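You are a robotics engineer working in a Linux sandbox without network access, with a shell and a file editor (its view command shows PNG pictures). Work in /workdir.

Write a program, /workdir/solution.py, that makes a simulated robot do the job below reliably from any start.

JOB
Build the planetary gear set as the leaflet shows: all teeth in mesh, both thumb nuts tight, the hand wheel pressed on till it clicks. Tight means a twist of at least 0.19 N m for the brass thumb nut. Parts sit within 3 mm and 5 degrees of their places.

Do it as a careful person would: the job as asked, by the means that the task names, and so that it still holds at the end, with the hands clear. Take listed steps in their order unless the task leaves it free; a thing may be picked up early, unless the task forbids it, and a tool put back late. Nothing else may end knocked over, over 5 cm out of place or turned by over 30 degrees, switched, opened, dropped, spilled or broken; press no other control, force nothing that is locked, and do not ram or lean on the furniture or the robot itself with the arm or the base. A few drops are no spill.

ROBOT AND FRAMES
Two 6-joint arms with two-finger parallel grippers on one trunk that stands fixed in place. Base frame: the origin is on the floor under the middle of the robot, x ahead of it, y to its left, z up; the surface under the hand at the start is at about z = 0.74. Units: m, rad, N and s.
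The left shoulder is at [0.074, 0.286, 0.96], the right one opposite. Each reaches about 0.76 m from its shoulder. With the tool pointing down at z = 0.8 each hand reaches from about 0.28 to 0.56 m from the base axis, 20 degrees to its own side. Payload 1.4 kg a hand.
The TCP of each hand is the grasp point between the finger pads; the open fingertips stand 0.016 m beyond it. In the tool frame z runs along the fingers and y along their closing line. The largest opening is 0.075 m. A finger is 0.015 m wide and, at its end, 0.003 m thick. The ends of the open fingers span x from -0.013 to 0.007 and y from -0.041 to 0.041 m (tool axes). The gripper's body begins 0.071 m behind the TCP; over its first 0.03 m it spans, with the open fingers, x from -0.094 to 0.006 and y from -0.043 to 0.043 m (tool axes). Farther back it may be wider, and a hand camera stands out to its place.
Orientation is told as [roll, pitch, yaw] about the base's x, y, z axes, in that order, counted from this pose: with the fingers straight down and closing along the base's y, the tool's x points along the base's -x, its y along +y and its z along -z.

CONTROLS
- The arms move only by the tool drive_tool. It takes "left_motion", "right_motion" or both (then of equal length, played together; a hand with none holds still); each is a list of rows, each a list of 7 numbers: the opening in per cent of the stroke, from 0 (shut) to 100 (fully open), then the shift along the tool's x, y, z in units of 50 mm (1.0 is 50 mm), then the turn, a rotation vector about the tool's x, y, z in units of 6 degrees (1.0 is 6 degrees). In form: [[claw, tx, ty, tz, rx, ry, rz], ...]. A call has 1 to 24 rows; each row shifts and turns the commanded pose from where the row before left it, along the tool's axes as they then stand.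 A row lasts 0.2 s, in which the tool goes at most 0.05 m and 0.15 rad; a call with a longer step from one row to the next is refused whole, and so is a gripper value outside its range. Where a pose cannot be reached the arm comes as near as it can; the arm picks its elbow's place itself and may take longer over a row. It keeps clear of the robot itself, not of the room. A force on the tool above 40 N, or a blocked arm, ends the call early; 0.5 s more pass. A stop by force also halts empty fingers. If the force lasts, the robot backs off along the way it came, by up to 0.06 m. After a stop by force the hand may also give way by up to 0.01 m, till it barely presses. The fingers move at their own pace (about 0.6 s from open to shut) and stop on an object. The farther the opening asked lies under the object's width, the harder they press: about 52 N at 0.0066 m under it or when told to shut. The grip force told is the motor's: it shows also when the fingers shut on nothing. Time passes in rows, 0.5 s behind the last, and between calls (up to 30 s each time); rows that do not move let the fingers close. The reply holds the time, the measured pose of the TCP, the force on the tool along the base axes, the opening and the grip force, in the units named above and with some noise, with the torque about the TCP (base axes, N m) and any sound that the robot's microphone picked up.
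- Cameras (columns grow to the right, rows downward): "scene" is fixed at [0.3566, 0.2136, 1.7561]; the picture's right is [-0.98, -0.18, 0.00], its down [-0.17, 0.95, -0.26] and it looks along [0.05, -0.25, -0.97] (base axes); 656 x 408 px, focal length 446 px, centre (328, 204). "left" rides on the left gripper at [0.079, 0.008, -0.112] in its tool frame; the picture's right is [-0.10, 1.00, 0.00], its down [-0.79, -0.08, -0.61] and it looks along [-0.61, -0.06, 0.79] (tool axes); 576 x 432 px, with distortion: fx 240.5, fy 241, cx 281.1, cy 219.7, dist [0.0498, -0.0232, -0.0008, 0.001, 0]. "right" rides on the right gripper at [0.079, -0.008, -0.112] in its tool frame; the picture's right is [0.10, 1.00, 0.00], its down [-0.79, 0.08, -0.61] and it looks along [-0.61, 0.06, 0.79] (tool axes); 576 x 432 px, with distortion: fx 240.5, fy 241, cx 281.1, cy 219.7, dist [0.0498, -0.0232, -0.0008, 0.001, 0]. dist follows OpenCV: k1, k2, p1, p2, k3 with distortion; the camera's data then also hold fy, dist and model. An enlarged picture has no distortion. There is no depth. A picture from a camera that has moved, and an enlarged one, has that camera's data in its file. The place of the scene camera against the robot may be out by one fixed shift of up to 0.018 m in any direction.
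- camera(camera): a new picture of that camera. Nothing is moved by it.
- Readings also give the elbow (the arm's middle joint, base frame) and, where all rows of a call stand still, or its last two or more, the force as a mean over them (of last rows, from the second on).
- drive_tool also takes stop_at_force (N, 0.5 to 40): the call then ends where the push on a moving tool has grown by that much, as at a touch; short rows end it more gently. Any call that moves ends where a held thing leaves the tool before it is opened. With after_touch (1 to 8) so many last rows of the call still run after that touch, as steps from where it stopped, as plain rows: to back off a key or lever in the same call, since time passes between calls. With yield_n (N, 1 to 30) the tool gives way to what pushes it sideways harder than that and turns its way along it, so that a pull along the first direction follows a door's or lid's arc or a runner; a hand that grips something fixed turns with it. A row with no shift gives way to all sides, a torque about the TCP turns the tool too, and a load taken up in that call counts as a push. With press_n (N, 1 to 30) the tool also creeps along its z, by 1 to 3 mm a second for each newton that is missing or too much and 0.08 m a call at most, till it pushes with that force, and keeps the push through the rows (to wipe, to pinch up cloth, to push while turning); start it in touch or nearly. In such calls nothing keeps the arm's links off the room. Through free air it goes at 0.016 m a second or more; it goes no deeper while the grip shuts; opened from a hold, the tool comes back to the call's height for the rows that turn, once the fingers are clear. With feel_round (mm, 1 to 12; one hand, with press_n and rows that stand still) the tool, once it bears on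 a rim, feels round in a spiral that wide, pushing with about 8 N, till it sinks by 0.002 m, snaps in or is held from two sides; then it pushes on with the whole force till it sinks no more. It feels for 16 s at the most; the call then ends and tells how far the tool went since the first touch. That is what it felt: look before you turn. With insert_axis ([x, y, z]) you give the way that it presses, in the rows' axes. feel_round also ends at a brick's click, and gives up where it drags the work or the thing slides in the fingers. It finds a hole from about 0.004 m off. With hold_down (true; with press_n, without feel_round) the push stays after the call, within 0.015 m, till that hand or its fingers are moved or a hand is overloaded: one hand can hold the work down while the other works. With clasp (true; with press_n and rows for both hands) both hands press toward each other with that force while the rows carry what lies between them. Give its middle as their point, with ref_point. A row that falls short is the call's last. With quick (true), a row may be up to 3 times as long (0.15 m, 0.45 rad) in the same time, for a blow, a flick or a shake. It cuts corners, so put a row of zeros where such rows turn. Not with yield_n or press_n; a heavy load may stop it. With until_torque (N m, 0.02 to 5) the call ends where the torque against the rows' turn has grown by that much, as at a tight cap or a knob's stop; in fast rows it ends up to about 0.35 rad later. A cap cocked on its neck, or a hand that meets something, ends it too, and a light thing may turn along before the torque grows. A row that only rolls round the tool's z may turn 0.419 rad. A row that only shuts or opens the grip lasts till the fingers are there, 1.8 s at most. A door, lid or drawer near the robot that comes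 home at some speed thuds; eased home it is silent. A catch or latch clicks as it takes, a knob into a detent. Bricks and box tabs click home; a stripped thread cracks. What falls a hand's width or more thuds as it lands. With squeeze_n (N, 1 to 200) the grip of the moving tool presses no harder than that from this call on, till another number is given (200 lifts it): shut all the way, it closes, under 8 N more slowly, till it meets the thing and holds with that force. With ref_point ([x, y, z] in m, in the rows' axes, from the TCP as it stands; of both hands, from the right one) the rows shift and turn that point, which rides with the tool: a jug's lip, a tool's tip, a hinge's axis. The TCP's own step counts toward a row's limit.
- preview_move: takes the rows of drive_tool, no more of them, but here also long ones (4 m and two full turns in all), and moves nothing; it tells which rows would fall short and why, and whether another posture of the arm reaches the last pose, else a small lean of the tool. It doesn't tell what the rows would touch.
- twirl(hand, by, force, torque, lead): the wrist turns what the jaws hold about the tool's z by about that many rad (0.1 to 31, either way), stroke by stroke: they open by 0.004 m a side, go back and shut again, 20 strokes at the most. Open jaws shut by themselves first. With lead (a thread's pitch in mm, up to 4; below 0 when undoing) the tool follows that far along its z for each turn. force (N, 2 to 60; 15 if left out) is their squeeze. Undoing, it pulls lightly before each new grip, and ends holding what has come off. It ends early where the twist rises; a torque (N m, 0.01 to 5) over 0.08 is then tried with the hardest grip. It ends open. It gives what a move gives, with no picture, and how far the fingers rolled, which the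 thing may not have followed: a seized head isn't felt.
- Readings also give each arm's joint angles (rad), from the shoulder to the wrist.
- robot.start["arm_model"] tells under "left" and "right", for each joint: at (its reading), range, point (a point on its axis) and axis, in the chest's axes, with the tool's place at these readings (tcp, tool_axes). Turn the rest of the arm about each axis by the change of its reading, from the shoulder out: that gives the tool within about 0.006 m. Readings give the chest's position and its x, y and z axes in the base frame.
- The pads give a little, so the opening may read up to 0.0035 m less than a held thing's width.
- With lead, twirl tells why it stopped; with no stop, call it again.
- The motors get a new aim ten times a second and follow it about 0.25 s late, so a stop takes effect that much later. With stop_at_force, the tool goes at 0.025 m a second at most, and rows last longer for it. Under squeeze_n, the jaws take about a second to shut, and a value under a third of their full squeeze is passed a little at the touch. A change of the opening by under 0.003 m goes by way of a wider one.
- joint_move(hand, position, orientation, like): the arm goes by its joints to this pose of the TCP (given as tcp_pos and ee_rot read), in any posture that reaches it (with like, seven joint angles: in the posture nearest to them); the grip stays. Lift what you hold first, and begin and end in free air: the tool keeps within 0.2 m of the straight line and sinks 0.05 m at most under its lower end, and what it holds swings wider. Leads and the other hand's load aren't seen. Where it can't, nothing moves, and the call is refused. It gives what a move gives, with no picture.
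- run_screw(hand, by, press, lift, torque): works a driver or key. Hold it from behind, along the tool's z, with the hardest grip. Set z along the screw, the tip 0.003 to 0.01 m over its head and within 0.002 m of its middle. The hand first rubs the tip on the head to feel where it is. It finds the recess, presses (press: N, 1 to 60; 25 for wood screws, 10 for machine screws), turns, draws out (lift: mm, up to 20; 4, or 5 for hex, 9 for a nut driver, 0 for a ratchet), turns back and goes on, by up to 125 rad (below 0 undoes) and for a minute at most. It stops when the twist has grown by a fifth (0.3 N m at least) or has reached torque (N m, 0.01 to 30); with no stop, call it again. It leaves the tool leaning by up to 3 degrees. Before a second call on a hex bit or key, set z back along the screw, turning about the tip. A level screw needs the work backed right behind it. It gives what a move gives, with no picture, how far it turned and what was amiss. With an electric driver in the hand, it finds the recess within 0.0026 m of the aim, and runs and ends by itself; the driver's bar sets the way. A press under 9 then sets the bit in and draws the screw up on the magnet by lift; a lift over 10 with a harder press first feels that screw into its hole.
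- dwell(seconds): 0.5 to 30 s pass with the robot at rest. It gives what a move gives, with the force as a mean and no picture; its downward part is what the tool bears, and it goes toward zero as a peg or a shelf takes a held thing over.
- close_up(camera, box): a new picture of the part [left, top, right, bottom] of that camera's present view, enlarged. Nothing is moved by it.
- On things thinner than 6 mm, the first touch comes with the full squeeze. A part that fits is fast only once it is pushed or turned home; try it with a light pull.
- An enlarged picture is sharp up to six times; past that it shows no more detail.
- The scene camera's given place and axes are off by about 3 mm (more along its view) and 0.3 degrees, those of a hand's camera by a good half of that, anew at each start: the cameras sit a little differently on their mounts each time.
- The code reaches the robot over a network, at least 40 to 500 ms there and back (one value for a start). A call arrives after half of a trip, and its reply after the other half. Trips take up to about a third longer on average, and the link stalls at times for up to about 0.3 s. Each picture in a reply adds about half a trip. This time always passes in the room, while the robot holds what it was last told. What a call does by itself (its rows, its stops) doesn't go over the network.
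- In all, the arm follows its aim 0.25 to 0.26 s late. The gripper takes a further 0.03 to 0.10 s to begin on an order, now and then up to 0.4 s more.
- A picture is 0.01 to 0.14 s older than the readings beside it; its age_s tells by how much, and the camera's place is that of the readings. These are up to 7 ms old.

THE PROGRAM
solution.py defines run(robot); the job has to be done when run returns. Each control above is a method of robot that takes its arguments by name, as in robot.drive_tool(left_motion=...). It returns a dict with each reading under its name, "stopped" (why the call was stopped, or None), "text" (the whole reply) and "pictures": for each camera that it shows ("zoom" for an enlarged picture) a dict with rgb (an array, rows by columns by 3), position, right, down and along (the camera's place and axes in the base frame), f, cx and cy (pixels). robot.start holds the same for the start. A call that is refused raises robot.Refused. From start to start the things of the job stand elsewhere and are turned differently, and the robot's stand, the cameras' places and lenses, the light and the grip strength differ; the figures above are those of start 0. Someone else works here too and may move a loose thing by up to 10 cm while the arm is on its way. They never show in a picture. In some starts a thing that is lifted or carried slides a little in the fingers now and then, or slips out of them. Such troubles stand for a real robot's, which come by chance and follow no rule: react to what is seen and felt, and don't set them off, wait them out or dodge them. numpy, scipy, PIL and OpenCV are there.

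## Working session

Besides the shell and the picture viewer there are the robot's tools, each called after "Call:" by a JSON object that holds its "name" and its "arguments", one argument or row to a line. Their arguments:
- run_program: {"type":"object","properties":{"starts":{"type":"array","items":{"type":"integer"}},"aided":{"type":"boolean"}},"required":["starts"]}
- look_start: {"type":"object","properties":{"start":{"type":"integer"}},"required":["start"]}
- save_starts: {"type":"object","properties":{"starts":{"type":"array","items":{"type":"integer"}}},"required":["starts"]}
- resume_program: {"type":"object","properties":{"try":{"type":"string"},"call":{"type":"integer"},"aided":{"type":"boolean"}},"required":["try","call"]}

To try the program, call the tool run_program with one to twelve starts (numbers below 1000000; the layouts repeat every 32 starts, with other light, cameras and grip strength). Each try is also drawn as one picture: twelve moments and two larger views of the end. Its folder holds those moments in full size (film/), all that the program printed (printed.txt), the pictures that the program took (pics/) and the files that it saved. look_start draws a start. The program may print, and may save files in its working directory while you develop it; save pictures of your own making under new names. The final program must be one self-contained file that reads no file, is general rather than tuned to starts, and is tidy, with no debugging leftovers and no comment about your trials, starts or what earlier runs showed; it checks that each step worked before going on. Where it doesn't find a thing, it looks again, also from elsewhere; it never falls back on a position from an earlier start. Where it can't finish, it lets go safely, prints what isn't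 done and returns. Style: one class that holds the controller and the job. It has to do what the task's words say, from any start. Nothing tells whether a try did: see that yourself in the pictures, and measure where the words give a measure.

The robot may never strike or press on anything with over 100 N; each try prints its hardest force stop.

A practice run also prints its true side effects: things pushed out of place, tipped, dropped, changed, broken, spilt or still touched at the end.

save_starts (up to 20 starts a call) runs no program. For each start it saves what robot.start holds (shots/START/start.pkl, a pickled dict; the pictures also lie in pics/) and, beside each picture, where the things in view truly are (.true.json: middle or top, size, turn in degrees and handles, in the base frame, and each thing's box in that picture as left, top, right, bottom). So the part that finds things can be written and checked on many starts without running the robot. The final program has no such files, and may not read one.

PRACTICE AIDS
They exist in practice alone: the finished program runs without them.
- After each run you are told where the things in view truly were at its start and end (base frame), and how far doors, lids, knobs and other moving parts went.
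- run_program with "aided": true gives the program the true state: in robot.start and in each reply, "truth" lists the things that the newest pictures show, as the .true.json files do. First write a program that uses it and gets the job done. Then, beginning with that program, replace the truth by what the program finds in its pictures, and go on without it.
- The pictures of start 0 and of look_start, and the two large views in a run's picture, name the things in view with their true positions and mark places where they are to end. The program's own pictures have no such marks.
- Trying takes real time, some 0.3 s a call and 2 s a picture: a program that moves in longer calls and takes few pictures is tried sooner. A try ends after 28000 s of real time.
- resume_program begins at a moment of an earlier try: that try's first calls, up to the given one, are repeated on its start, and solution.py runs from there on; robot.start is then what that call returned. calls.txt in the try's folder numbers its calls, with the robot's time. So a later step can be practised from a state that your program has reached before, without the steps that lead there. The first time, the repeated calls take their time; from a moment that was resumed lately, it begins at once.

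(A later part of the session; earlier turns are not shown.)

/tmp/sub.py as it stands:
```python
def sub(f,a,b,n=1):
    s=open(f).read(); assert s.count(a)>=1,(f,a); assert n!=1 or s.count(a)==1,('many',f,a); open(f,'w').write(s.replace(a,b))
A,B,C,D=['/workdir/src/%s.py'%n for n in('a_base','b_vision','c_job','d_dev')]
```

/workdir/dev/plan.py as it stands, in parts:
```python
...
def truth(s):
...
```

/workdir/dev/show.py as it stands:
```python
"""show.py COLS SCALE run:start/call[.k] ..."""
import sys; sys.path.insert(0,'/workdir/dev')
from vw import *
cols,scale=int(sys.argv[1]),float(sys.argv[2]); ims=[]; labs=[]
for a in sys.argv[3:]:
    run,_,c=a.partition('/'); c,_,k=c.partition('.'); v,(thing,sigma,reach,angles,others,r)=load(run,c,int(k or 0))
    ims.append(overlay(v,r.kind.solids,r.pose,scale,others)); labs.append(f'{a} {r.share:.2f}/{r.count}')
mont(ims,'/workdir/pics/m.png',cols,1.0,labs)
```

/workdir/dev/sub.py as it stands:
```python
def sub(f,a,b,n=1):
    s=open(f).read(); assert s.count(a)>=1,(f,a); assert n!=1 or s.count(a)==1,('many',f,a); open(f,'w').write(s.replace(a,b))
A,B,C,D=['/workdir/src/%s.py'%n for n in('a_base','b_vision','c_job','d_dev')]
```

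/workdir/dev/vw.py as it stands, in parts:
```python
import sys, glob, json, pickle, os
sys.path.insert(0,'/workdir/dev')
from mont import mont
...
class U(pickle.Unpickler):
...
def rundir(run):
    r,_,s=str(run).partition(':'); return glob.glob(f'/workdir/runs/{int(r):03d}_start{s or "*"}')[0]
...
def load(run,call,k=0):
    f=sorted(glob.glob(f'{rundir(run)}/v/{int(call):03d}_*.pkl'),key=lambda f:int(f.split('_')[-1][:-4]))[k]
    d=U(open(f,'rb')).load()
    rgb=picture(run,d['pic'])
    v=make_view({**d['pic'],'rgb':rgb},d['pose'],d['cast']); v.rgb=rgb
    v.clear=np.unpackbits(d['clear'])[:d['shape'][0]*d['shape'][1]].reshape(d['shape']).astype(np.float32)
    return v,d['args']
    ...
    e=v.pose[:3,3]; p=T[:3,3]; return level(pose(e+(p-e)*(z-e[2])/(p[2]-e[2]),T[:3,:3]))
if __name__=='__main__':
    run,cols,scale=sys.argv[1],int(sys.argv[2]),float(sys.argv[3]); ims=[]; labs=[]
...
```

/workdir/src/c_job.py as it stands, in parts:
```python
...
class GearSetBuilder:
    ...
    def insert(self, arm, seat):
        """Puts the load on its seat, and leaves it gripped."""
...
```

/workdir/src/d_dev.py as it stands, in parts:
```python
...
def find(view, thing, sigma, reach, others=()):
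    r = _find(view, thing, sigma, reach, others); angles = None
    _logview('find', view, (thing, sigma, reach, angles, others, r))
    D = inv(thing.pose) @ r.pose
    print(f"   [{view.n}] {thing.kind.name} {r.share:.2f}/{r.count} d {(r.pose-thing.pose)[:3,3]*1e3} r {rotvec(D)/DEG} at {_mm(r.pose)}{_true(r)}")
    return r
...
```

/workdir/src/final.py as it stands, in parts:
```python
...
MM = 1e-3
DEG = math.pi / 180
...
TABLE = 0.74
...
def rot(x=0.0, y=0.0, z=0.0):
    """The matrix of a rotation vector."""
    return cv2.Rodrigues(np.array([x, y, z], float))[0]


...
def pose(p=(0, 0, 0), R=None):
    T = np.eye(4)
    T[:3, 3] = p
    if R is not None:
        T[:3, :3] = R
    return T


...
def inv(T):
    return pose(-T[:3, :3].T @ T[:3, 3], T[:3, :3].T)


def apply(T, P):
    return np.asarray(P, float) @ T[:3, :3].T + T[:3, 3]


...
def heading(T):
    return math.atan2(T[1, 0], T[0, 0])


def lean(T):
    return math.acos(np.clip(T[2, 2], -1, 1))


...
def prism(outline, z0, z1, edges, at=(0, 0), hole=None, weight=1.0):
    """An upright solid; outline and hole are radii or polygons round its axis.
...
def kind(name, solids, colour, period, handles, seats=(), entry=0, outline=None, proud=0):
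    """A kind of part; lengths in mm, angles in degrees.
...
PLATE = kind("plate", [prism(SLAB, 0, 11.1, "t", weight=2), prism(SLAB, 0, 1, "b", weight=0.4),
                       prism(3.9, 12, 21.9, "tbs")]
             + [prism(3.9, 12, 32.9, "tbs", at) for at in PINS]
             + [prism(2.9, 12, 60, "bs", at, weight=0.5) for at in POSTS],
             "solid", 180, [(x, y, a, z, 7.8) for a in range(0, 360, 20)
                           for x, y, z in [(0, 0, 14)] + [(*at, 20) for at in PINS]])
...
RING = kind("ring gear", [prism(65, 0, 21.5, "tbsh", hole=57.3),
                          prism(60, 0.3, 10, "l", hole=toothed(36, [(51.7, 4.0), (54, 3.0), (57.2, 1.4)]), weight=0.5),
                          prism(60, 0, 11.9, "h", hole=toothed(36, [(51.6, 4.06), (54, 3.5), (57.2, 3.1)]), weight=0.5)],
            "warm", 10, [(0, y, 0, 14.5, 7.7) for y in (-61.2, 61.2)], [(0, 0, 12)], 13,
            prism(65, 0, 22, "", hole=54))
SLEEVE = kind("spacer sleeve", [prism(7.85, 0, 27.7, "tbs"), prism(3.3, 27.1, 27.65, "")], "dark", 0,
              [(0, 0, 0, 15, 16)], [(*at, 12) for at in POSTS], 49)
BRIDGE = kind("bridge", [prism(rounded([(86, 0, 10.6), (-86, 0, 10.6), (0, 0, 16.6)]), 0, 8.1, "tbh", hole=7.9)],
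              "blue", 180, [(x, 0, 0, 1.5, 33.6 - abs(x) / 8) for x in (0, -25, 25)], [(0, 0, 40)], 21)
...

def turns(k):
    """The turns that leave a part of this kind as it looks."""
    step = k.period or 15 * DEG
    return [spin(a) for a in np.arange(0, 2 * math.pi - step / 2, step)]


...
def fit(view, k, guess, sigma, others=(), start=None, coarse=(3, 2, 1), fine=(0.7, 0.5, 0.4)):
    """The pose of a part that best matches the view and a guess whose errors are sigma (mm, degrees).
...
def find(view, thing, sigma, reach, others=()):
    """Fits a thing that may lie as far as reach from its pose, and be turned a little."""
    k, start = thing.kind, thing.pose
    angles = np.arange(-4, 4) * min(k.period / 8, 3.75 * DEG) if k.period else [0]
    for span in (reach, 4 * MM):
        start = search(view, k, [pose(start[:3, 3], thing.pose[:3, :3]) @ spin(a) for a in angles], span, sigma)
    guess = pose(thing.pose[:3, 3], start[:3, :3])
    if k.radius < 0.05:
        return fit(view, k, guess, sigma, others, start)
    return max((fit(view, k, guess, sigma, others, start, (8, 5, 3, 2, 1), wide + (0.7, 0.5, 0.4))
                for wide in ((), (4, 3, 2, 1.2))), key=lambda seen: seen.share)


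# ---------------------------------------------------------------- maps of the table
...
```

```bash
cd /workdir; python3 dev/show.py 3 1.0 20:1/407 20:1/415 20:1/431 20:1/439 20:4/571 20:1/401 2>&1 | tail -1; python3 - <<'E'
import json
for l in open('/workdir/runs/020_start1/truth.txt'):
    n,c,t=json.loads(l)
    if n>=400:
        L=t if isinstance(t,list) else t['things']
        print(n,c,[(x['name'][:6],[round(v*1e3,1) for v in x['centre']],x['tilt']) for x in L if 'sleeve' in x['name'] or 'bridge' in x['name']])
E
grep -n "^44[0-4]\b" -A0 runs/020_start1/calls.txt | cut -c1-600
```

```text
401 None [('spacer', [367.0, 266.0, 754.0], 0), ('spacer', [322.0, 493.0, 754.0], 0), ('gear b', [307.0, 221.0, 744.0], 0)]
407 None [('spacer', [367.0, 266.0, 754.0], 0), ('spacer', [322.0, 493.0, 770.0], 0), ('gear b', [307.0, 221.0, 744.0], 0)]
411 None [('spacer', [367.0, 266.0, 754.0], 0), ('spacer', [145.0, 590.0, 928.0], 0), ('gear b', [307.0, 221.0, 744.0], 0)]
412 None [('spacer', [367.0, 266.0, 754.0], 0), ('spacer', [145.0, 590.0, 928.0], 0), ('gear b', [307.0, 221.0, 744.0], 0)]
413 None [('spacer', [367.0, 266.0, 754.0], 0), ('spacer', [145.0, 590.0, 929.0], 0), ('gear b', [307.0, 221.0, 744.0], 0)]
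415 None [('spacer', [367.0, 266.0, 754.0], 0), ('spacer', [307.0, 162.0, 831.0], 0), ('gear b', [307.0, 221.0, 744.0], 0)]
419 None [('spacer', [367.0, 266.0, 754.0], 0), ('spacer', [145.0, 590.0, 931.0], 0), ('gear b', [307.0, 221.0, 744.0], 0)]
420 None [('spacer', [367.0, 266.0, 754.0], 0), ('spacer', [145.0, 590.0, 931.0], 0), ('gear b', [307.0, 221.0, 744.0], 0)]
421 None [('spacer', [367.0, 266.0, 754.0], 0), ('spacer', [145.0, 590.0, 931.0], 0), ('gear b', [307.0, 221.0, 744.0], 0)]
423 None [('spacer', [367.0, 266.0, 754.0], 0), ('spacer', [306.0, 161.0, 831.0], 0), ('gear b', [307.0, 221.0, 744.0], 0)]
427 None [('spacer', [367.0, 266.0, 754.0], 0), ('spacer', [146.0, 590.0, 932.0], 0), ('gear b', [307.0, 221.0, 744.0], 0)]
428 None [('spacer', [367.0, 266.0, 754.0], 0), ('spacer', [146.0, 590.0, 932.0], 0), ('gear b', [307.0, 221.0, 744.0], 0)]
429 None [('spacer', [367.0, 266.0, 754.0], 0), ('spacer', [146.0, 590.0, 932.0], 0), ('gear b', [307.0, 221.0, 744.0], 0)]
431 None [('spacer', [367.0, 266.0, 754.0], 0), ('spacer', [306.0, 161.0, 831.0], 0), ('gear b', [307.0, 221.0, 744.0], 0)]
435 None [('spacer', [367.0, 266.0, 754.0], 0), ('spacer', [145.0, 589.0, 930.0], 1), ('gear b', [307.0, 221.0, 744.0], 0)]
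436 None [('spacer', [367.0, 266.0, 754.0], 0), ('spacer', [145.0, 589.0, 930.0], 1), ('gear b', [307.0, 221.0, 744.0], 0)]
437 None [('spacer', [367.0, 266.0, 754.0], 0), ('spacer', [145.0, 589.0, 930.0], 1), ('gear b', [307.0, 221.0, 744.0], 0)]
439 None [('spacer', [367.0, 266.0, 754.0], 0), ('spacer', [308.0, 162.0, 831.0], 1), ('gear b', [307.0, 221.0, 744.0], 0)]
446 None [('spacer', [367.0, 266.0, 754.0], 0), ('spacer', [337.0, 231.0, 762.0], 0), ('gear b', [307.0, 221.0, 744.0], 0)]
447 None [('spacer', [367.0, 266.0, 754.0], 0), ('spacer', [337.0, 231.0, 762.0], 0), ('gear b', [307.0, 221.0, 744.0], 0)]
448 None [('spacer', [367.0, 266.0, 754.0], 0), ('spacer', [337.0, 231.0, 762.0], 0), ('gear b', [307.0, 221.0, 744.0], 0)]
440:440 711.1 s drive_tool
441:441 712.0 s drive_tool
442:442 714.5 s drive_tool
443:443 715.5 s drive_tool
444:444 716.4 s drive_tool
```

View /workdir/pics/m.png

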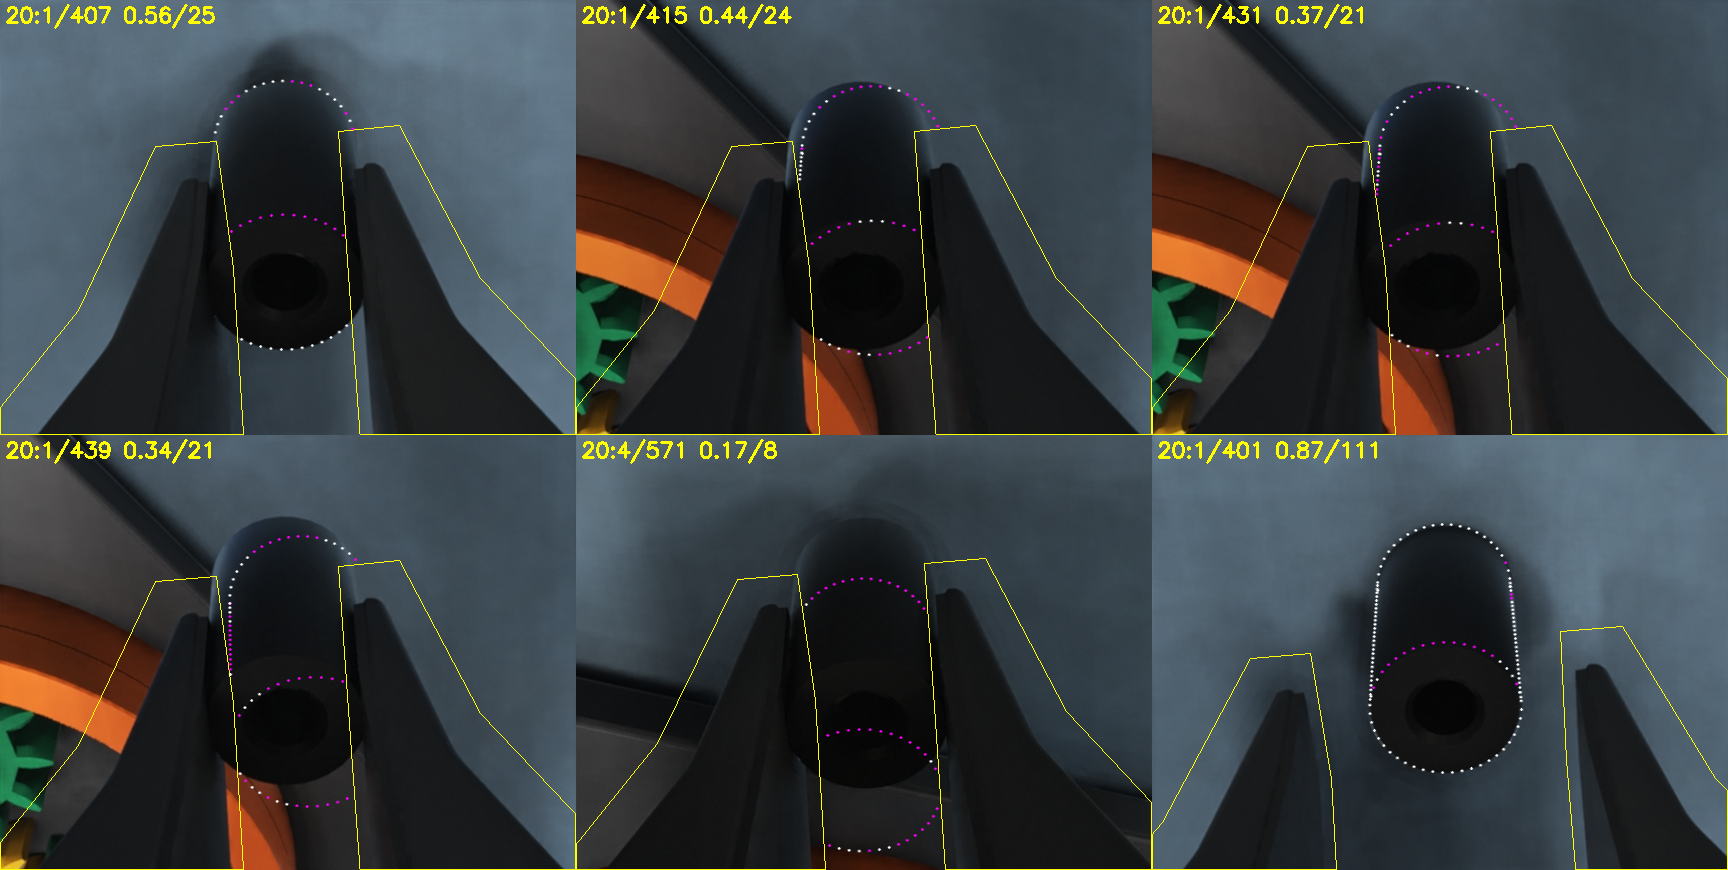

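```bash
cd /workdir; cp -r src dev/src_r20; cat > /tmp/e1.py <<'E'
import sys; sys.path.insert(0,'/workdir/dev')
from sub import *
sub(A,'''def turns(k):''','''def plate_with(parts):
    """The plate and the parts on it as one kind. What may turn or shift in its place only hides the rest."""
    solids = list(PLATE.solids)
    for part in parts:
        turn = rot(z=heading(part.pose))[:2, :2].T / MM
        x, y, z = part.pose[:3, 3] / MM
        for s in part.kind.solids:
            firm = part.kind is BRIDGE or (s.round and part.kind is not RING)
            solids.append(prism(s.outline @ turn, z + s.z0 / MM, z + s.z1 / MM, s.edges if firm else "", (x, y),
                                None if s.hole is None else s.hole @ turn))
    return Record(**{**vars(PLATE), "solids": solids})


def turns(k):''')
sub(B,'''    guess = pose(thing.pose[:3, 3], start[:3, :3])
    if k.radius < 0.05:
        return fit(view, k, guess, sigma, others, start)
    return max((fit(view, k, guess, sigma, others, start, (8, 5, 3, 2, 1), wide + (0.7, 0.5, 0.4))
                for wide in ((), (4, 3, 2, 1.2))), key=lambda seen: seen.share)
''','''    guess = pose(thing.pose[:3, 3], start[:3, :3])
    ways = [(guess, start, (3, 2, 1), ())] if k.radius < 0.05 else \\
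        [(guess, start, (8, 5, 3, 2, 1), wide) for wide in ((), (4, 3, 2, 1.2))]
    ways += [(thing.pose, thing.pose, (), wide) for wide in ((1.2,), (3, 2, 1.2))]
    return max((fit(view, k, guess, sigma, others, start, coarse, wide + (0.7, 0.5, 0.4))
                for guess, start, coarse, wide in ways), key=lambda seen: seen.share * math.sqrt(seen.count))
''')
E
python3 /tmp/e1.py; cat > dev/bench.py <<'E'
import sys,time; sys.path.insert(0,'/workdir/dev')
from vw import *
def truths(run):
    return {n:(t if isinstance(t,list) else t['things']) for n,c,t in map(json.loads,open(rundir(run)+'/truth.txt'))}
def off(r,L):
    c=apply(r.pose,[0,0,r.kind.height/2]); L=[t for t in L if r.kind.name in t['name']]
    return (min(L,key=lambda t:np.linalg.norm(c-t['centre']))['centre']-c)*1e3 if L else np.full(3,np.nan)
def views(run):
    for f in sorted(glob.glob(rundir(run)+'/v/*.pkl'),key=lambda f:int(f.split('_')[-1][:-4])):
        d=U(open(f,'rb')).load(); yield d['n'],d['args']
def replate(v,thing,sigma,reach,others):
    on=[o for o in others if o.pose[2,3]>TABLE+0.005]
    held=[o for o in on if not any(np.linalg.norm((thing.pose@s)[:3,3]-o.pose[:3,3])<0.007 and abs((thing.pose@s)[2,3]-o.pose[2,3])<0.0061 for s in o.kind.seats)]
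    fitted=[o for o in on if not any(o is h for h in held)]
    k=plate_with([Record(kind=o.kind,pose=inv(thing.pose)@o.pose) for o in fitted])
    return find(v,Record(kind=k,pose=thing.pose),sigma,reach,[o for o in others if not any(o is f for f in fitted)]),fitted,held
if __name__=='__main__':
    what=sys.argv[1]
    for run in sys.argv[2:]:
        TR=truths(run)
        for n,(thing,sigma,reach,_,others,r) in views(run):
            if what=='plate' and thing.kind is PLATE and sigma[0]==8 and any(o.pose[2,3]>TABLE+0.005 and o.kind is RING for o in others):
                v,_=load(run,n); t0=time.process_time(); s,fitted,held=replate(v,thing,sigma,reach,others)
                print(run,n,len(fitted),[h.kind.name[:4] for h in held],f'old {r.share:.2f}/{r.count} {off(r,TR[n])} yaw {heading(r.pose)/DEG:.1f} | new {s.share:.2f}/{s.count} {off(s,TR[n])} yaw {heading(s.pose)/DEG:.1f} lean {lean(s.pose)/DEG:.1f} cpu {time.process_time()-t0:.1f}',flush=True)
            if what=='sleeve' and thing.kind is SLEEVE:
                v,_=load(run,n); s=find(v,thing,sigma,reach,others)
                print(run,n,'held' if sigma[0]==2 else 'free',f'old {r.share:.2f}/{r.count} {off(r,TR[n])} | new {s.share:.2f}/{s.count} {off(s,TR[n])} d {(s.pose-thing.pose)[:3,3]*1e3} lean {lean(s.pose)/DEG:.1f}',flush=True)
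E
(python3 dev/bench.py plate 20:2 20:5 20:7 20:10 > /tmp/b1.txt 2>&1 &) ; python3 dev/bench.py sleeve 20:0 20:1 20:4 20:9; sleep 45; cat /tmp/b1.txt
```

```text
20:0 391 free old 0.77/98 [-2.4 -0.7  1.4] | new 0.82/104 [-2.4 -0.7  1.3] d [ 0.7 -2.5 -1.1] lean 0.2
20:0 394 free old 0.81/103 [-2.7  0.2  2. ] | new 0.82/104 [-2.7  0.2  2. ] d [ 0.2 -0.8 -0.6] lean 0.2
20:0 400 held old 0.88/46 [-3.  -1.5  2.6] | new 0.88/46 [-3.  -1.5  2.6] d [ 1.   0.  -0.3] lean 1.1
20:0 402 held old 0.94/44 [-3.7  2.5  2.5] | new 0.94/44 [-3.7  2.5  2.5] d [-0.4 -0.5 -0.2] lean 0.5
20:0 408 held old 0.94/45 [-2.8  3.   2.3] | new 0.94/45 [-2.8  3.   2.3] d [-0.4 -1.  -0.1] lean 0.4
20:0 412 held old 0.94/44 [-2.7  3.6  2.8] | new 0.94/44 [-2.7  3.6  2.8] d [-0.2 -1.  -0.1] lean 0.6
20:0 433 free old 0.78/100 [-3.5  2.   1.6] | new 0.78/100 [-3.5  2.   1.6] d [ 2.3 -2.  -1.5] lean 0.3
20:0 436 free old 0.83/106 [-3.9  1.8  1.3] | new 0.83/106 [-3.9  1.8  1.3] d [0.3 0.3 0.3] lean 0.0
20:0 440 held old 0.93/63 [-4.1  1.3  1.2] | new 0.93/63 [-4.1  1.3  1.2] d [ 0.9  0.6 -0. ] lean 1.4
20:0 442 held old 0.93/63 [-4.5  3.   1.3] | new 0.93/63 [-4.5  3.   1.3] d [ 0.1 -0.6  0.1] lean 0.2
20:0 448 held old 0.93/62 [-3.4  2.6  0.9] | new 0.93/62 [-3.4  2.6  0.9] d [ 0.2 -0.3  0.1] lean 0.3
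20:1 398 free old 0.86/110 [ 6.  -0.6  0.8] | new 0.86/110 [ 6.  -0.6  0.8] d [ 1.5  1.1 -0.6] lean 0.0
20:1 401 free old 0.87/111 [ 6.1 -1.1  0.8] | new 0.87/111 [ 6.1 -1.1  0.8] d [-0.1  0.5 -0.1] lean 0.2
20:1 407 held old 0.56/25 [ 6.1 -0.3  0.7] | new 0.56/25 [ 6.1 -0.3  0.7] d [ 0.5  0.1 -0. ] lean 0.5
20:1 415 held old 0.44/24 [5.2 2.1 1.2] | new 0.71/32 [6.3 2.8 1.3] d [ 0.4 -0.6 -0.1] lean 0.7
20:1 423 held old 0.43/24 [4.6 1.  0.7] | new 0.73/33 [5.9 2.1 0.8] d [ 0.4 -0.8 -0.1] lean 1.1
20:1 431 held old 0.37/21 [4.5 1.4 1.4] | new 0.71/32 [5.9 2.2 1.5] d [ 0.1 -0.8 -0.1] lean 1.0
20:1 439 held old 0.34/21 [2.9 1.5 0.9] | new 0.73/33 [6.2 1.8 1.1] d [ 0.4 -0.9 -0.1] lean 1.0
20:4 486 free old 0.85/108 [ 0.8 -5.3  0.4] | new 0.85/108 [ 0.8 -5.3  0.4] d [-1.3 -0.9 -0.3] lean 0.2
20:4 489 free old 0.88/112 [ 1.1 -4.3  0.3] | new 0.88/112 [ 1.1 -4.3  0.3] d [-0.3 -1.   0.1] lean 0.1
20:4 493 held old 0.66/29 [-0.1 -5.3  0.7] | new 0.80/35 [-0.1 -5.2  0.7] d [ 0.7 -1.  -0.2] lean 0.5
20:4 501 held old 0.82/36 [-0.  -4.1  0.6] | new 0.86/38 [-0.1 -4.1  0.6] d [ 0.2 -1.  -0.2] lean 0.4
20:4 513 free old 0.82/104 [ 0.7 -4.2  0.7] | new 0.82/104 [ 0.7 -4.2  0.7] d [-1.4 -0.6 -0.5] lean 0.2
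20:4 516 free old 0.87/111 [ 0.9 -3.9  0.9] | new 0.87/111 [ 0.9 -3.9  0.9] d [-0.2 -0.3 -0.2] lean 0.2
20:4 522 held old 0.89/39 [ 0.  -4.4  0.6] | new 0.89/39 [ 0.  -4.4  0.6] d [ 0.  -0.6 -0.3] lean 1.0
20:4 524 held old 0.91/40 [-0.5 -3.1  2.1] | new 0.91/40 [-0.5 -3.1  2.1] d [-0.4  0.1 -0.3] lean 0.5
20:4 530 held old 0.98/43 [-1.2 -2.9  2.1] | new 0.98/43 [-1.2 -2.9  2.1] d [-0.2 -0.2 -0.2] lean 0.5
20:4 535 held old 0.95/42 [-1.3 -3.9  2.5] | new 0.98/43 [-1.3 -3.9  2.5] d [-0.3  0.  -0.3] lean 0.4
20:4 540 held old 0.98/42 [-1.9 -4.1  3.5] | new 0.98/42 [-1.9 -4.1  3.5] d [ 0.3  0.1 -0.1] lean 0.6
20:4 564 free old 0.80/103 [ 0.4 -3.9  1. ] | new 0.81/104 [ 0.3 -3.9  1. ] d [-1.1 -0.9 -0.9] lean 0.2
20:4 567 free old 0.88/112 [ 0.3 -3.4  1.3] | new 0.88/112 [ 0.3 -3.4  1.3] d [ 0.1 -0.5 -0.3] lean 0.3
20:4 571 held old 0.17/8 [-5.8  1.   1. ] | new 0.67/30 [ 0.4 -3.6  1.2] d [-0.5 -0.6 -0.1] lean 0.2
20:4 579 held old 0.78/35 [-0.4 -3.7  1.7] | new 0.80/36 [-0.4 -3.7  1.8] d [ 0.6 -0.3 -0.2] lean 0.5
20:4 591 free old 0.80/102 [ 0.2 -4.   0.9] | new 0.82/104 [ 0.2 -4.   1. ] d [-1.4 -1.3 -0.8] lean 0.2
20:4 594 free old 0.88/112 [ 0.7 -3.1  1. ] | new 0.88/113 [ 0.6 -3.1  1.1] d [-0.5 -1.  -0.1] lean 0.3
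20:4 600 held old 0.73/30 [-0.  -3.6  1.8] | new 0.73/30 [-0.  -3.6  1.8] d [ 0.7  0.3 -0.1] lean 0.5
20:4 602 held old 0.93/38 [ 1.4 -1.1  2.4] | new 0.93/38 [ 1.4 -1.1  2.4] d [ 0.4 -0.5 -0.2] lean 0.8
20:4 606 held old 0.98/41 [ 0.7 -1.8  3.1] | new 0.98/41 [ 0.7 -1.8  3.1] d [ 0.5 -0.6 -0.1] lean 0.5
20:9 538 free old 0.80/102 [ 3.7 -9.2  0.1] | new 0.80/102 [ 3.7 -9.2  0.1] d [0.2 0.5 0.1] lean 0.1
20:9 541 free old 0.94/120 [ 3.6 -8.8  0.4] | new 0.95/122 [ 3.6 -8.8  0.4] d [ 0.  -0.4 -0.4] lean 0.3
20:9 545 held old 1.00/72 [ 3.4 -9.5  0. ] | new 1.00/72 [ 3.4 -9.5  0. ] d [ 0.5 -1.3 -0.2] lean 1.5
20:9 547 held old 0.96/69 [ 3.2 -5.7  0.3] | new 0.96/70 [ 3.2 -5.7  0.3] d [ 0.3 -0.3 -0. ] lean 1.1
20:9 553 held old 0.92/67 [ 4.  -5.6 -0.1] | new 0.93/68 [ 4.  -5.6 -0.1] d [ 0.3 -0.3  0.3] lean 0.5
20:9 556 held old 0.99/72 [ 3.7 -5.6  0.4] | new 0.99/72 [ 3.7 -5.6  0.4] d [ 0.4 -0.4  0.2] lean 0.4
20:9 567 held old 0.99/72 [ 2.9 -6.5  0.1] | new 0.99/72 [ 2.9 -6.5  0.1] d [ 0.1 -0.  -0. ] lean 0.5
20:9 573 held old 1.00/73 [ 3.2 -6.3  1. ] | new 1.00/73 [ 3.2 -6.3  1. ] d [ 0.5 -0.5  0.4] lean 0.2
20:9 577 held old 0.93/67 [ 3.2 -6.  -0.4] | new 0.93/67 [ 3.2 -6.  -0.4] d [ 0.1 -0.   0.3] lean 0.2
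20:9 581 held old 0.97/71 [ 3.7 -5.8  0.4] | new 0.97/71 [ 3.7 -5.8  0.4] d [ 0.1 -0.1  0. ] lean 0.2
20:9 604 free old 0.80/102 [ 4.2 -9.3 -0.1] | new 0.80/102 [ 4.2 -9.3 -0.1] d [-4.3 -2.3  0.3] lean 0.2
20:9 607 free old 0.91/117 [ 4.2 -8.3  0.1] | new 0.91/117 [ 4.2 -8.3  0.1] d [-0.1 -0.9 -0.2] lean 0.3
20:9 611 held old 1.00/69 [ 3.7 -8.3  0.5] | new 1.00/69 [ 3.7 -8.3  0.5] d [ 0.3 -0.6 -0.1] lean 1.5
20:9 613 held old 0.97/67 [ 1.6 -7.1  0.5] | new 0.99/68 [ 1.6 -7.1  0.5] d [ 0.2 -0.2  0.1] lean 0.2
20:9 619 held old 1.00/69 [ 2.7 -5.3 -0. ] | new 1.00/69 [ 2.7 -5.3 -0. ] d [ 0.2 -0.5  0.3] lean 0.2
20:9 624 held old 0.97/67 [ 2.3 -6.  -0.2] | new 0.97/67 [ 2.3 -6.  -0.2] d [ 0.  0. -0.] lean 0.1
20:9 629 held old 1.00/69 [ 1.5 -7.3  0.3] | new 1.00/69 [ 1.5 -7.3  0.3] d [ 0.4 -0.2 -0.1] lean 0.2
20:9 644 held old 1.00/69 [ 1.6 -6.6 -0.4] | new 1.00/69 [ 1.6 -6.6 -0.4] d [ 0.7 -0.3  0.2] lean 0.6
20:9 649 held old 1.00/69 [ 2.3 -6.2  0.1] | new 1.00/69 [ 2.3 -6.2  0.1] d [ 0.3 -0.2  0.1] lean 0.5
20:2 345 5 ['ring'] old 0.95/259 [-5.9  7.3 -0.8] yaw 89.0 | new 0.86/691 [-5.8  7.1 -0.4] yaw 89.0 lean 0.3 cpu 1.5
20:2 350 5 ['ring'] old 0.65/108 [-5.5 13.4 -0.4] yaw 89.0 | new 0.83/597 [-5.5  7.4  0.3] yaw 89.0 lean 0.3 cpu 1.1
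20:2 355 5 ['ring'] old 0.28/73 [-16.3  13.9   1.5] yaw 97.0 | new 0.43/274 [-5.7 14.3  1.3] yaw 88.8 lean 0.2 cpu 1.1
20:2 386 5 ['ring'] old 0.95/225 [-4.8  7.6 -0.2] yaw 89.0 | new 0.86/598 [-4.7  7.3  0. ] yaw 88.9 lean 0.2 cpu 1.0
20:2 392 5 ['ring'] old 0.66/97 [-7.  13.2  1.1] yaw 89.9 | new 0.85/610 [-5.6  7.4 -0. ] yaw 89.0 lean 0.3 cpu 1.1
20:2 397 5 ['ring'] old 0.60/90 [-4.5 17.2 -0. ] yaw 88.8 | new 0.38/241 [-4.7 20.4 -1. ] yaw 88.8 lean 0.6 cpu 1.1
20:2 402 5 ['ring'] old 0.22/55 [-15.5  18.8   2. ] yaw 97.2 | new 0.45/285 [-4.  17.1 -0.1] yaw 88.7 lean 0.1 cpu 0.9
20:2 435 5 ['ring'] old 0.90/242 [-5.1  8.1  0.1] yaw 89.1 | new 0.92/614 [-5.   7.1 -0. ] yaw 88.9 lean 0.2 cpu 1.0
20:2 441 5 ['ring'] old 0.36/87 [-13.3  -1.7   1.1] yaw 95.6 | new 0.82/587 [-5.2  7.3  0.3] yaw 88.9 lean 0.2 cpu 1.4
20:2 472 5 ['ring'] old 0.98/271 [-4.9  7.6 -0. ] yaw 88.9 | new 0.90/687 [-4.9  7.3  0.1] yaw 88.9 lean 0.2 cpu 1.0
20:2 478 5 ['ring'] old 0.33/96 [-15.9   8.    2.6] yaw 96.4 | new 0.81/575 [-5.7  6.9  0.2] yaw 88.9 lean 0.2 cpu 1.0
20:2 511 5 ['ring'] old 0.98/246 [-5.5  7.5 -0. ] yaw 89.0 | new 0.89/679 [-5.4  7.3  0.2] yaw 89.0 lean 0.2 cpu 1.1
20:2 517 5 ['ring'] old 0.38/111 [-15.8   7.3   2.4] yaw 96.2 | new 0.82/586 [-5.3  7.6  0.1] yaw 88.9 lean 0.2 cpu 1.0
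20:2 550 5 ['ring'] old 0.98/263 [-5.   7.7 -0.2] yaw 88.9 | new 0.90/683 [-5.   7.5 -0. ] yaw 88.9 lean 0.2 cpu 0.9
20:2 556 5 ['ring'] old 0.38/132 [-16.    7.3   2.7] yaw 96.2 | new 0.84/611 [-5.4  7.6  0.2] yaw 88.9 lean 0.2 cpu 1.0
20:2 589 5 ['ring'] old 0.96/255 [-5.2  7.3 -0.3] yaw 89.0 | new 0.91/691 [-5.2  7.1 -0.1] yaw 89.0 lean 0.2 cpu 1.0
20:2 595 5 ['ring'] old 0.65/107 [-5.5 13.5 -0.3] yaw 88.9 | new 0.82/588 [-5.5  7.6  0. ] yaw 89.0 lean 0.3 cpu 1.0
20:2 600 5 ['ring'] old 0.26/69 [-15.9  14.2   1.4] yaw 97.0 | new 0.43/270 [-4.8 13.4 -0.8] yaw 88.8 lean 0.4 cpu 1.0
20:5 413 5 ['ring'] old 0.91/256 [ 2.9 -3.6  0.1] yaw 104.8 | new 0.86/725 [ 3.1 -3.5  0.4] yaw 104.8 lean 0.5 cpu 0.9
20:5 417 5 ['ring'] old 0.38/59 [  2.  -13.2  -0.2] yaw 108.0 | new 0.84/585 [ 2.1 -3.8  1.1] yaw 105.0 lean 0.4 cpu 1.0
20:5 450 5 ['ring'] old 0.97/301 [ 3.6 -3.9 -0.8] yaw 105.1 | new 0.90/740 [ 2.9 -4.1  0.7] yaw 104.8 lean 0.4 cpu 1.2
20:5 456 5 ['ring'] old 0.38/126 [-6.  -6.6  2. ] yaw 112.3 | new 0.82/586 [ 3.1 -3.4  0.7] yaw 104.9 lean 0.3 cpu 1.2
20:5 487 5 ['ring'] old 0.99/282 [ 2.9 -4.1  0.6] yaw 104.8 | new 0.92/748 [ 3.  -3.9  0.8] yaw 104.8 lean 0.5 cpu 1.1
20:5 493 5 ['ring'] old 0.37/118 [-6.4 -7.2  2.1] yaw 112.4 | new 0.84/602 [ 2.7 -3.9  0.7] yaw 105.0 lean 0.3 cpu 1.1
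20:5 526 5 ['ring'] old 0.96/295 [ 3.6 -3.7 -0.8] yaw 105.1 | new 0.89/745 [ 2.9 -3.9  0.6] yaw 104.8 lean 0.4 cpu 1.1
20:5 531 5 ['ring'] old 0.77/113 [ 1.7 -2.   0.5] yaw 105.1 | new 0.84/616 [ 2.6 -3.6  0.6] yaw 105.0 lean 0.4 cpu 1.0
20:5 535 5 ['ring'] old 0.28/92 [-7.1 -1.2  1.4] yaw 112.3 | new 0.82/562 [ 2.5 -4.   0.8] yaw 105.0 lean 0.4 cpu 1.1
20:5 568 5 ['ring'] old 0.98/269 [ 2.7 -4.   0.5] yaw 104.8 | new 0.90/684 [ 2.8 -3.8  0.8] yaw 104.9 lean 0.5 cpu 1.2
20:5 573 5 ['ring'] old 0.36/112 [-6.8 -7.1  2.3] yaw 112.5 | new 0.82/565 [ 2.4 -3.6  0.8] yaw 105.0 lean 0.4 cpu 1.3
20:5 604 5 ['ring'] old 0.97/286 [ 2.6 -3.9  0.6] yaw 104.8 | new 0.90/746 [ 2.7 -3.6  0.8] yaw 104.8 lean 0.5 cpu 1.0
20:5 610 5 ['ring'] old 0.28/52 [-2.2 -8.6  0.7] yaw 110.2 | new 0.83/589 [ 2.4 -3.6  1.1] yaw 104.9 lean 0.4 cpu 1.2
20:7 313 5 ['ring'] old 0.90/249 [-1.4 -3.4 -0.5] yaw 100.2 | new 0.81/681 [-1.6 -3.8 -0.4] yaw 100.2 lean 0.1 cpu 1.2
20:7 319 5 ['ring'] old 0.63/82 [-3.7 -1.7  0.3] yaw 101.1 | new 0.81/562 [-1.8 -4.3 -0.6] yaw 100.1 lean 0.2 cpu 1.1
20:7 324 5 ['ring'] old 0.26/88 [-13.8  -0.3   1.1] yaw 108.4 | new 0.80/527 [-1.4 -3.7 -0.4] yaw 100.1 lean 0.2 cpu 0.9
20:7 367 5 ['ring'] old 0.96/237 [-1.3 -3.  -0.6] yaw 100.2 | new 0.85/623 [-1.3 -3.5 -0.7] yaw 100.1 lean 0.2 cpu 1.0
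20:7 373 5 ['ring'] old 0.63/101 [-3.8  1.9  0.9] yaw 101.2 | new 0.80/553 [-1.3 -3.7 -0.7] yaw 100.1 lean 0.2 cpu 1.0
20:7 378 5 ['ring'] old 0.29/69 [-12.1  -4.    3.8] yaw 108.7 | new 0.34/203 [-3.1  1.9  0. ] yaw 100.3 lean 0.6 cpu 1.0
20:7 411 5 ['ring'] old 0.93/191 [-1.2 -4.2 -1. ] yaw 100.0 | new 0.86/599 [-1.3 -3.9 -0.9] yaw 100.1 lean 0.2 cpu 1.0
20:7 417 5 ['ring'] old 0.35/103 [-11.4  -5.7   2.3] yaw 107.5 | new 0.83/569 [-1.1 -3.6 -0.4] yaw 100.1 lean 0.2 cpu 1.2
20:7 448 5 ['ring'] old 0.94/245 [-1.4 -3.6 -0.5] yaw 100.2 | new 0.81/661 [-1.5 -3.9 -0.5] yaw 100.2 lean 0.2 cpu 1.2
20:7 454 5 ['ring'] old 0.63/93 [-4.7  1.3  1.6] yaw 100.9 | new 0.82/565 [-1.9 -4.2 -0.4] yaw 100.1 lean 0.3 cpu 1.2
20:7 459 5 ['ring'] old 0.20/56 [-16.6  -1.5   2.1] yaw 111.8 | new 0.34/207 [-3.6  1.  -0.2] yaw 100.3 lean 0.7 cpu 1.0
20:7 490 5 ['ring'] old 0.95/213 [-1.3 -3.5 -0.4] yaw 100.2 | new 0.86/605 [-1.2 -4.  -0.5] yaw 100.1 lean 0.2 cpu 1.0
20:7 496 5 ['ring'] old 0.62/97 [-4.1  1.2  1.5] yaw 101.1 | new 0.79/550 [-1.4 -4.2 -0.4] yaw 100.1 lean 0.3 cpu 1.1
20:7 501 5 ['ring'] old 0.24/56 [-11.    1.2   1. ] yaw 106.9 | new 0.47/297 [-2.4 -1.5  0.6] yaw 100.1 lean 0.6 cpu 1.2
20:7 533 5 ['ring'] old 0.95/230 [-1.1 -3.2 -0.5] yaw 100.2 | new 0.87/631 [-1.1 -3.7 -0.6] yaw 100.1 lean 0.2 cpu 1.2
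```

```bash
cd /workdir; python3 dev/bench.py plate 20:0 20:9 2>&1 | cut -c1-150 | awk 'NR%2==0' 
```

```text
20:0 376 5 ['ring'] old 0.97/136 [-2.6  1.9 -0.2] yaw 88.9 | new 0.80/567 [-2.7  1.5 -0. ] yaw 88.8 lean 0.1 cpu 1.5
20:0 403 6 ['spac'] old 0.88/244 [-3.1  1.5 -0.2] yaw 88.8 | new 0.82/357 [-3.   1.5 -0.2] yaw 88.8 lean 0.4 cpu 1.5
20:0 413 6 ['spac'] old 0.88/226 [-2.6  2.4 -0.1] yaw 88.8 | new 0.80/317 [-2.4  2.4  0. ] yaw 88.7 lean 0.3 cpu 1.6
20:0 443 7 ['spac'] old 0.90/185 [-2.   1.5 -0.5] yaw 89.0 | new 0.80/509 [-2.7  1.9  1. ] yaw 89.0 lean 0.4 cpu 1.5
20:0 462 8 [] old 0.92/126 [-3.2  0.8 -0.8] yaw 89.1 | new 0.76/551 [-3.6  0.9  0.3] yaw 88.9 lean 0.4 cpu 1.2
20:0 488 8 ['brid'] old 0.96/121 [-2.  -0.1 -0.9] yaw 88.8 | new 0.81/261 [-2.3  0.8 -0.7] yaw 88.9 lean 0.4 cpu 0.9
20:0 498 8 ['brid'] old 0.98/129 [-2.9  1.9 -0.6] yaw 88.7 | new 0.86/276 [-3.   2.1 -0.6] yaw 88.7 lean 0.1 cpu 1.6
20:0 538 9 ['thum'] old 0.86/199 [-1.4  0.6 -0.4] yaw 88.9 | new 0.84/804 [-1.6  0.7 -0.1] yaw 88.9 lean 0.2 cpu 1.2
20:0 548 10 [] old 0.85/188 [-2.8  1.1 -0.2] yaw 88.8 | new 0.80/674 [-2.9  1.1  0.2] yaw 88.8 lean 0.2 cpu 1.1
20:0 558 10 [] old 0.91/186 [-3.3 -0.8  0.2] yaw 88.7 | new 0.88/716 [-3.6 -1.   1.1] yaw 88.7 lean 0.9 cpu 1.4
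20:0 584 10 [] old 0.83/200 [-4.4 -0.1 -1.2] yaw 88.6 | new 0.89/686 [-3.5 -1.6  0.8] yaw 88.4 lean 0.8 cpu 1.6
20:0 646 10 [] old 0.85/155 [-4.9 -0.9 -0.9] yaw 88.4 | new 0.79/653 [-4.6 -0.1 -0.2] yaw 88.4 lean 0.4 cpu 1.2
20:0 672 10 [] old 0.93/196 [-3.2 -0.8  0. ] yaw 88.0 | new 0.89/689 [-3.4 -0.9  0.7] yaw 88.0 lean 0.8 cpu 1.2
20:0 726 10 [] old 0.92/190 [-3.2 -0.3 -0.2] yaw 87.6 | new 0.89/657 [-3.5 -0.4  0.5] yaw 87.7 lean 0.9 cpu 1.3
20:0 796 10 [] old 0.87/159 [-5.  -0.1 -1. ] yaw 87.7 | new 0.80/653 [-4.6  0.9 -0.2] yaw 87.7 lean 0.5 cpu 1.2
20:0 868 10 [] old 0.82/197 [-4.5  0.6 -1.3] yaw 87.4 | new 0.87/666 [-3.7 -0.8  0.6] yaw 87.3 lean 0.9 cpu 1.2
20:0 947 10 ['thum'] old 0.89/220 [-3.3  1.   0.6] yaw 86.7 | new 0.82/838 [-3.4  0.7  0.6] yaw 86.7 lean 0.1 cpu 1.2
20:0 958 10 ['thum'] old 0.88/195 [-1.9  2.4 -0.1] yaw 86.5 | new 0.80/727 [-2.   2.2  0. ] yaw 86.5 lean 0.1 cpu 1.2
20:0 972 10 ['thum'] old 0.88/210 [-3.9  0.6  0.2] yaw 86.8 | new 0.82/800 [-4.1  0.4  0.2] yaw 86.8 lean 0.1 cpu 1.1
20:0 980 10 ['thum'] old 0.91/200 [-2.3  2.3  0.2] yaw 86.6 | new 0.81/743 [-2.4  2.   0.3] yaw 86.6 lean 0.1 cpu 1.1
20:0 994 10 ['thum'] old 0.90/200 [-2.3  2.2  0.4] yaw 86.6 | new 0.81/758 [-2.4  2.   0.5] yaw 86.6 lean 0.2 cpu 1.2
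20:0 1004 11 [] old 0.93/196 [-3.7  0.4  0.5] yaw 87.0 | new 0.81/707 [-3.8  0.1  0.6] yaw 87.0 lean 0.1 cpu 1.2
20:0 1015 11 [] old 0.94/116 [-2.1  2.  -0.2] yaw 86.7 | new 0.80/498 [-2.1  1.8 -0.2] yaw 86.6 lean 0.2 cpu 1.0
20:0 1080 11 [] old 0.96/108 [-2.8  1.8 -0.4] yaw 86.6 | new 0.76/481 [-2.7  1.4 -0.5] yaw 86.6 lean 0.2 cpu 1.3
20:0 1143 11 [] old 0.96/105 [-2.9  1.7 -0.4] yaw 86.6 | new 0.75/476 [-2.9  1.2 -0.5] yaw 86.6 lean 0.2 cpu 1.1
20:0 1209 11 [] old 0.98/100 [-2.3  1.  -0.4] yaw 86.4 | new 0.75/503 [-2.3  0.8 -0.6] yaw 86.3 lean 0.2 cpu 1.4
20:0 1270 11 [] old 0.94/94 [-2.3  1.3 -0.6] yaw 86.4 | new 0.75/478 [-2.2  0.9 -0.8] yaw 86.3 lean 0.2 cpu 1.4
20:0 1337 11 [] old 0.99/108 [-2.8  1.6 -0.4] yaw 86.3 | new 0.76/488 [-2.9  1.4 -0.4] yaw 86.3 lean 0.1 cpu 1.1
20:0 1401 11 [] old 0.93/94 [-3.   2.  -0.7] yaw 86.2 | new 0.75/461 [-2.9  1.4 -0.8] yaw 86.2 lean 0.1 cpu 1.1
20:9 442 5 ['ring'] old 0.91/209 [ 3.6 -6.1 -0.7] yaw 120.5 | new 0.87/418 [ 3.8 -6.3 -0.3] yaw 120.5 lean 0.4 cpu 1.0
20:9 451 5 ['ring'] old 0.39/105 [-23.4  18.3   1.8] yaw 128.9 | new 0.43/284 [-5.7  8.8 -0.4] yaw 120.6 lean 0.2 cpu 1.2
20:9 494 5 ['ring'] old 0.98/237 [ 2.6 -7.6  0.3] yaw 120.3 | new 0.80/629 [ 3.  -6.9  1.1] yaw 120.0 lean 0.4 cpu 1.0
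20:9 507 5 ['ring'] old 0.93/310 [ 3.1 -8.1 -0.2] yaw 120.2 | new 0.83/702 [ 3.4 -7.6  0.3] yaw 120.5 lean 0.4 cpu 1.2
20:9 518 5 ['ring'] old 0.95/242 [ 2.5 -7.2 -0.1] yaw 120.3 | new 0.77/623 [ 3.2 -6.5  0.2] yaw 120.4 lean 0.4 cpu 1.0
20:9 530 6 [] old 0.93/246 [ 2.3 -6.9 -0.5] yaw 120.1 | new 0.84/721 [ 2.8 -6.3 -0. ] yaw 120.4 lean 0.3 cpu 0.8
20:9 554 6 ['spac'] old 0.93/302 [ 3.5 -6.2 -0.8] yaw 120.5 | new 0.84/472 [ 3.9 -6.3 -0.7] yaw 120.4 lean 0.2 cpu 1.0
20:9 568 6 ['spac'] old 0.93/318 [ 2.9 -6.9 -0.5] yaw 120.6 | new 0.84/525 [ 3.2 -7.  -0.4] yaw 120.5 lean 0.2 cpu 1.0
20:9 578 6 ['spac'] old 0.93/294 [ 3.7 -5.8 -0.6] yaw 120.4 | new 0.83/477 [ 4.  -6.  -0.5] yaw 120.4 lean 0.2 cpu 1.1
20:9 594 7 [] old 0.91/238 [ 2.5 -6.8 -0.9] yaw 120.6 | new 0.78/567 [ 2.6 -6.8 -0.7] yaw 120.5 lean 0.4 cpu 1.1
20:9 620 7 ['spac'] old 0.93/180 [ 4.2 -5.2 -0.3] yaw 120.3 | new 0.91/392 [ 4.2 -5.2  0.2] yaw 120.4 lean 0.4 cpu 1.0
20:9 630 7 ['spac'] old 0.96/181 [ 2.6 -6.6 -0.5] yaw 120.5 | new 0.88/390 [ 2.8 -6.8  0.1] yaw 120.6 lean 0.5 cpu 0.9
20:9 650 7 ['spac'] old 0.96/179 [ 3.4 -5.8 -0.4] yaw 120.5 | new 0.86/374 [ 3.3 -6.   0.1] yaw 120.5 lean 0.4 cpu 0.9
20:9 686 8 ['brid'] old 0.99/130 [ 3.4 -6.9 -1. ] yaw 120.3 | new 0.81/247 [ 3.4 -7.  -0.9] yaw 120.4 lean 0.3 cpu 0.9
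20:9 697 8 ['brid'] old 0.95/128 [ 3.4 -6.8 -0.7] yaw 120.4 | new 0.83/273 [ 4.  -8.1 -0.7] yaw 120.4 lean 0.3 cpu 0.9
20:9 710 9 [] old 0.91/168 [ 2.6 -5.6 -1. ] yaw 120.2 | new 0.79/636 [ 3.  -6.1 -0.8] yaw 120.3 lean 0.2 cpu 1.4
20:9 736 9 ['thum'] old 0.94/118 [ 4.3 -8.2  0.7] yaw 120.4 | new 0.85/859 [ 4.3 -7.5  1.4] yaw 120.5 lean 0.5 cpu 1.3
20:9 746 9 ['thum'] old 0.93/136 [ 3.2 -6.7  0.1] yaw 120.5 | new 0.83/838 [ 3.5 -7.2  1.3] yaw 120.4 lean 0.5 cpu 1.4
20:9 764 10 [] old 0.95/191 [ 4.1 -8.1 -1.1] yaw 120.4 | new 0.81/478 [ 4.1 -8.4 -0.4] yaw 120.4 lean 0.5 cpu 1.6
20:9 787 10 [] old 0.87/182 [ 3.3 -7.7 -1. ] yaw 120.3 | new 0.75/425 [ 3.3 -7.8 -0.2] yaw 120.2 lean 0.4 cpu 1.6
20:9 846 10 [] old 0.85/161 [ 4.1 -8.1 -1.1] yaw 120.6 | new 0.74/413 [ 4.  -8.2 -0.5] yaw 120.5 lean 0.4 cpu 1.6
20:9 892 10 [] old 0.85/162 [ 4.2 -7.8 -1.2] yaw 120.6 | new 0.76/417 [ 4.2 -7.9 -0.5] yaw 120.4 lean 0.5 cpu 1.3
20:9 943 10 [] old 0.85/163 [ 3.5 -7.3 -0.6] yaw 120.2 | new 0.74/461 [ 3.5 -7.7  0.4] yaw 120.3 lean 0.4 cpu 1.3
20:9 1012 10 [] old 0.80/156 [ 3.1 -7.  -0.7] yaw 120.3 | new 0.76/433 [ 3.  -7.1  0. ] yaw 120.2 lean 0.5 cpu 1.2
20:9 1078 10 [] old 0.81/158 [ 2.7 -6.7 -0.7] yaw 120.3 | new 0.78/434 [ 2.8 -6.7 -0.1] yaw 120.2 lean 0.5 cpu 1.4
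20:9 1136 10 [] old 0.93/206 [ 4.5 -6.5 -0.8] yaw 120.2 | new 0.84/504 [ 4.4 -6.7 -0.2] yaw 120.4 lean 0.4 cpu 1.8
20:9 1160 10 ['thum'] old 0.96/127 [ 3.4 -5.8 -0.4] yaw 120.0 | new 0.79/498 [ 3.5 -6.4 -0.4] yaw 119.8 lean 0.4 cpu 1.0
20:9 1169 10 ['thum'] old 0.98/117 [ 3.9 -6.8 -0.9] yaw 120.1 | new 0.81/530 [ 4.  -7.1  0.7] yaw 119.8 lean 0.6 cpu 1.2
20:9 1187 11 [] old 0.97/131 [ 4.6 -6.9 -0.5] yaw 120.1 | new 0.79/707 [ 4.4 -7.  -0.7] yaw 120.1 lean 0.1 cpu 1.6
20:9 1223 11 [] old 0.95/102 [ 4.2 -6.4 -1.3] yaw 120.1 | new 0.77/634 [ 4.4 -6.8 -0.7] yaw 120.1 lean 0.1 cpu 1.7
20:9 1288 11 [] old 0.95/98 [ 4.4 -6.5 -0.7] yaw 119.8 | new 0.80/659 [ 4.2 -6.6 -0.6] yaw 119.9 lean 0.1 cpu 1.6
20:9 1354 11 [] old 0.99/86 [ 3.8 -6.5 -1.1] yaw 119.7 | new 0.77/637 [ 3.1 -6.8  0.6] yaw 119.5 lean 0.4 cpu 1.6
20:9 1420 11 [] old 0.99/81 [ 4.1 -6.9 -0.9] yaw 119.4 | new 0.81/655 [ 4.  -7.2 -0.5] yaw 119.5 lean 0.1 cpu 1.6
20:9 1488 11 [] old 0.96/104 [ 4.3 -6.3 -1. ] yaw 119.1 | new 0.83/678 [ 3.2 -6.3  0.3] yaw 119.0 lean 0.4 cpu 1.6
20:9 1558 11 [] old 0.96/101 [ 3.9 -6.6 -1.1] yaw 119.4 | new 0.83/674 [ 2.8 -6.7  0.3] yaw 119.3 lean 0.4 cpu 1.7
20:9 1630 11 [] old 0.96/205 [ 3.5 -7.4 -0.5] yaw 118.7 | new 0.80/708 [ 3.6 -8.  -0.4] yaw 118.7 lean 0.5 cpu 1.2
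```

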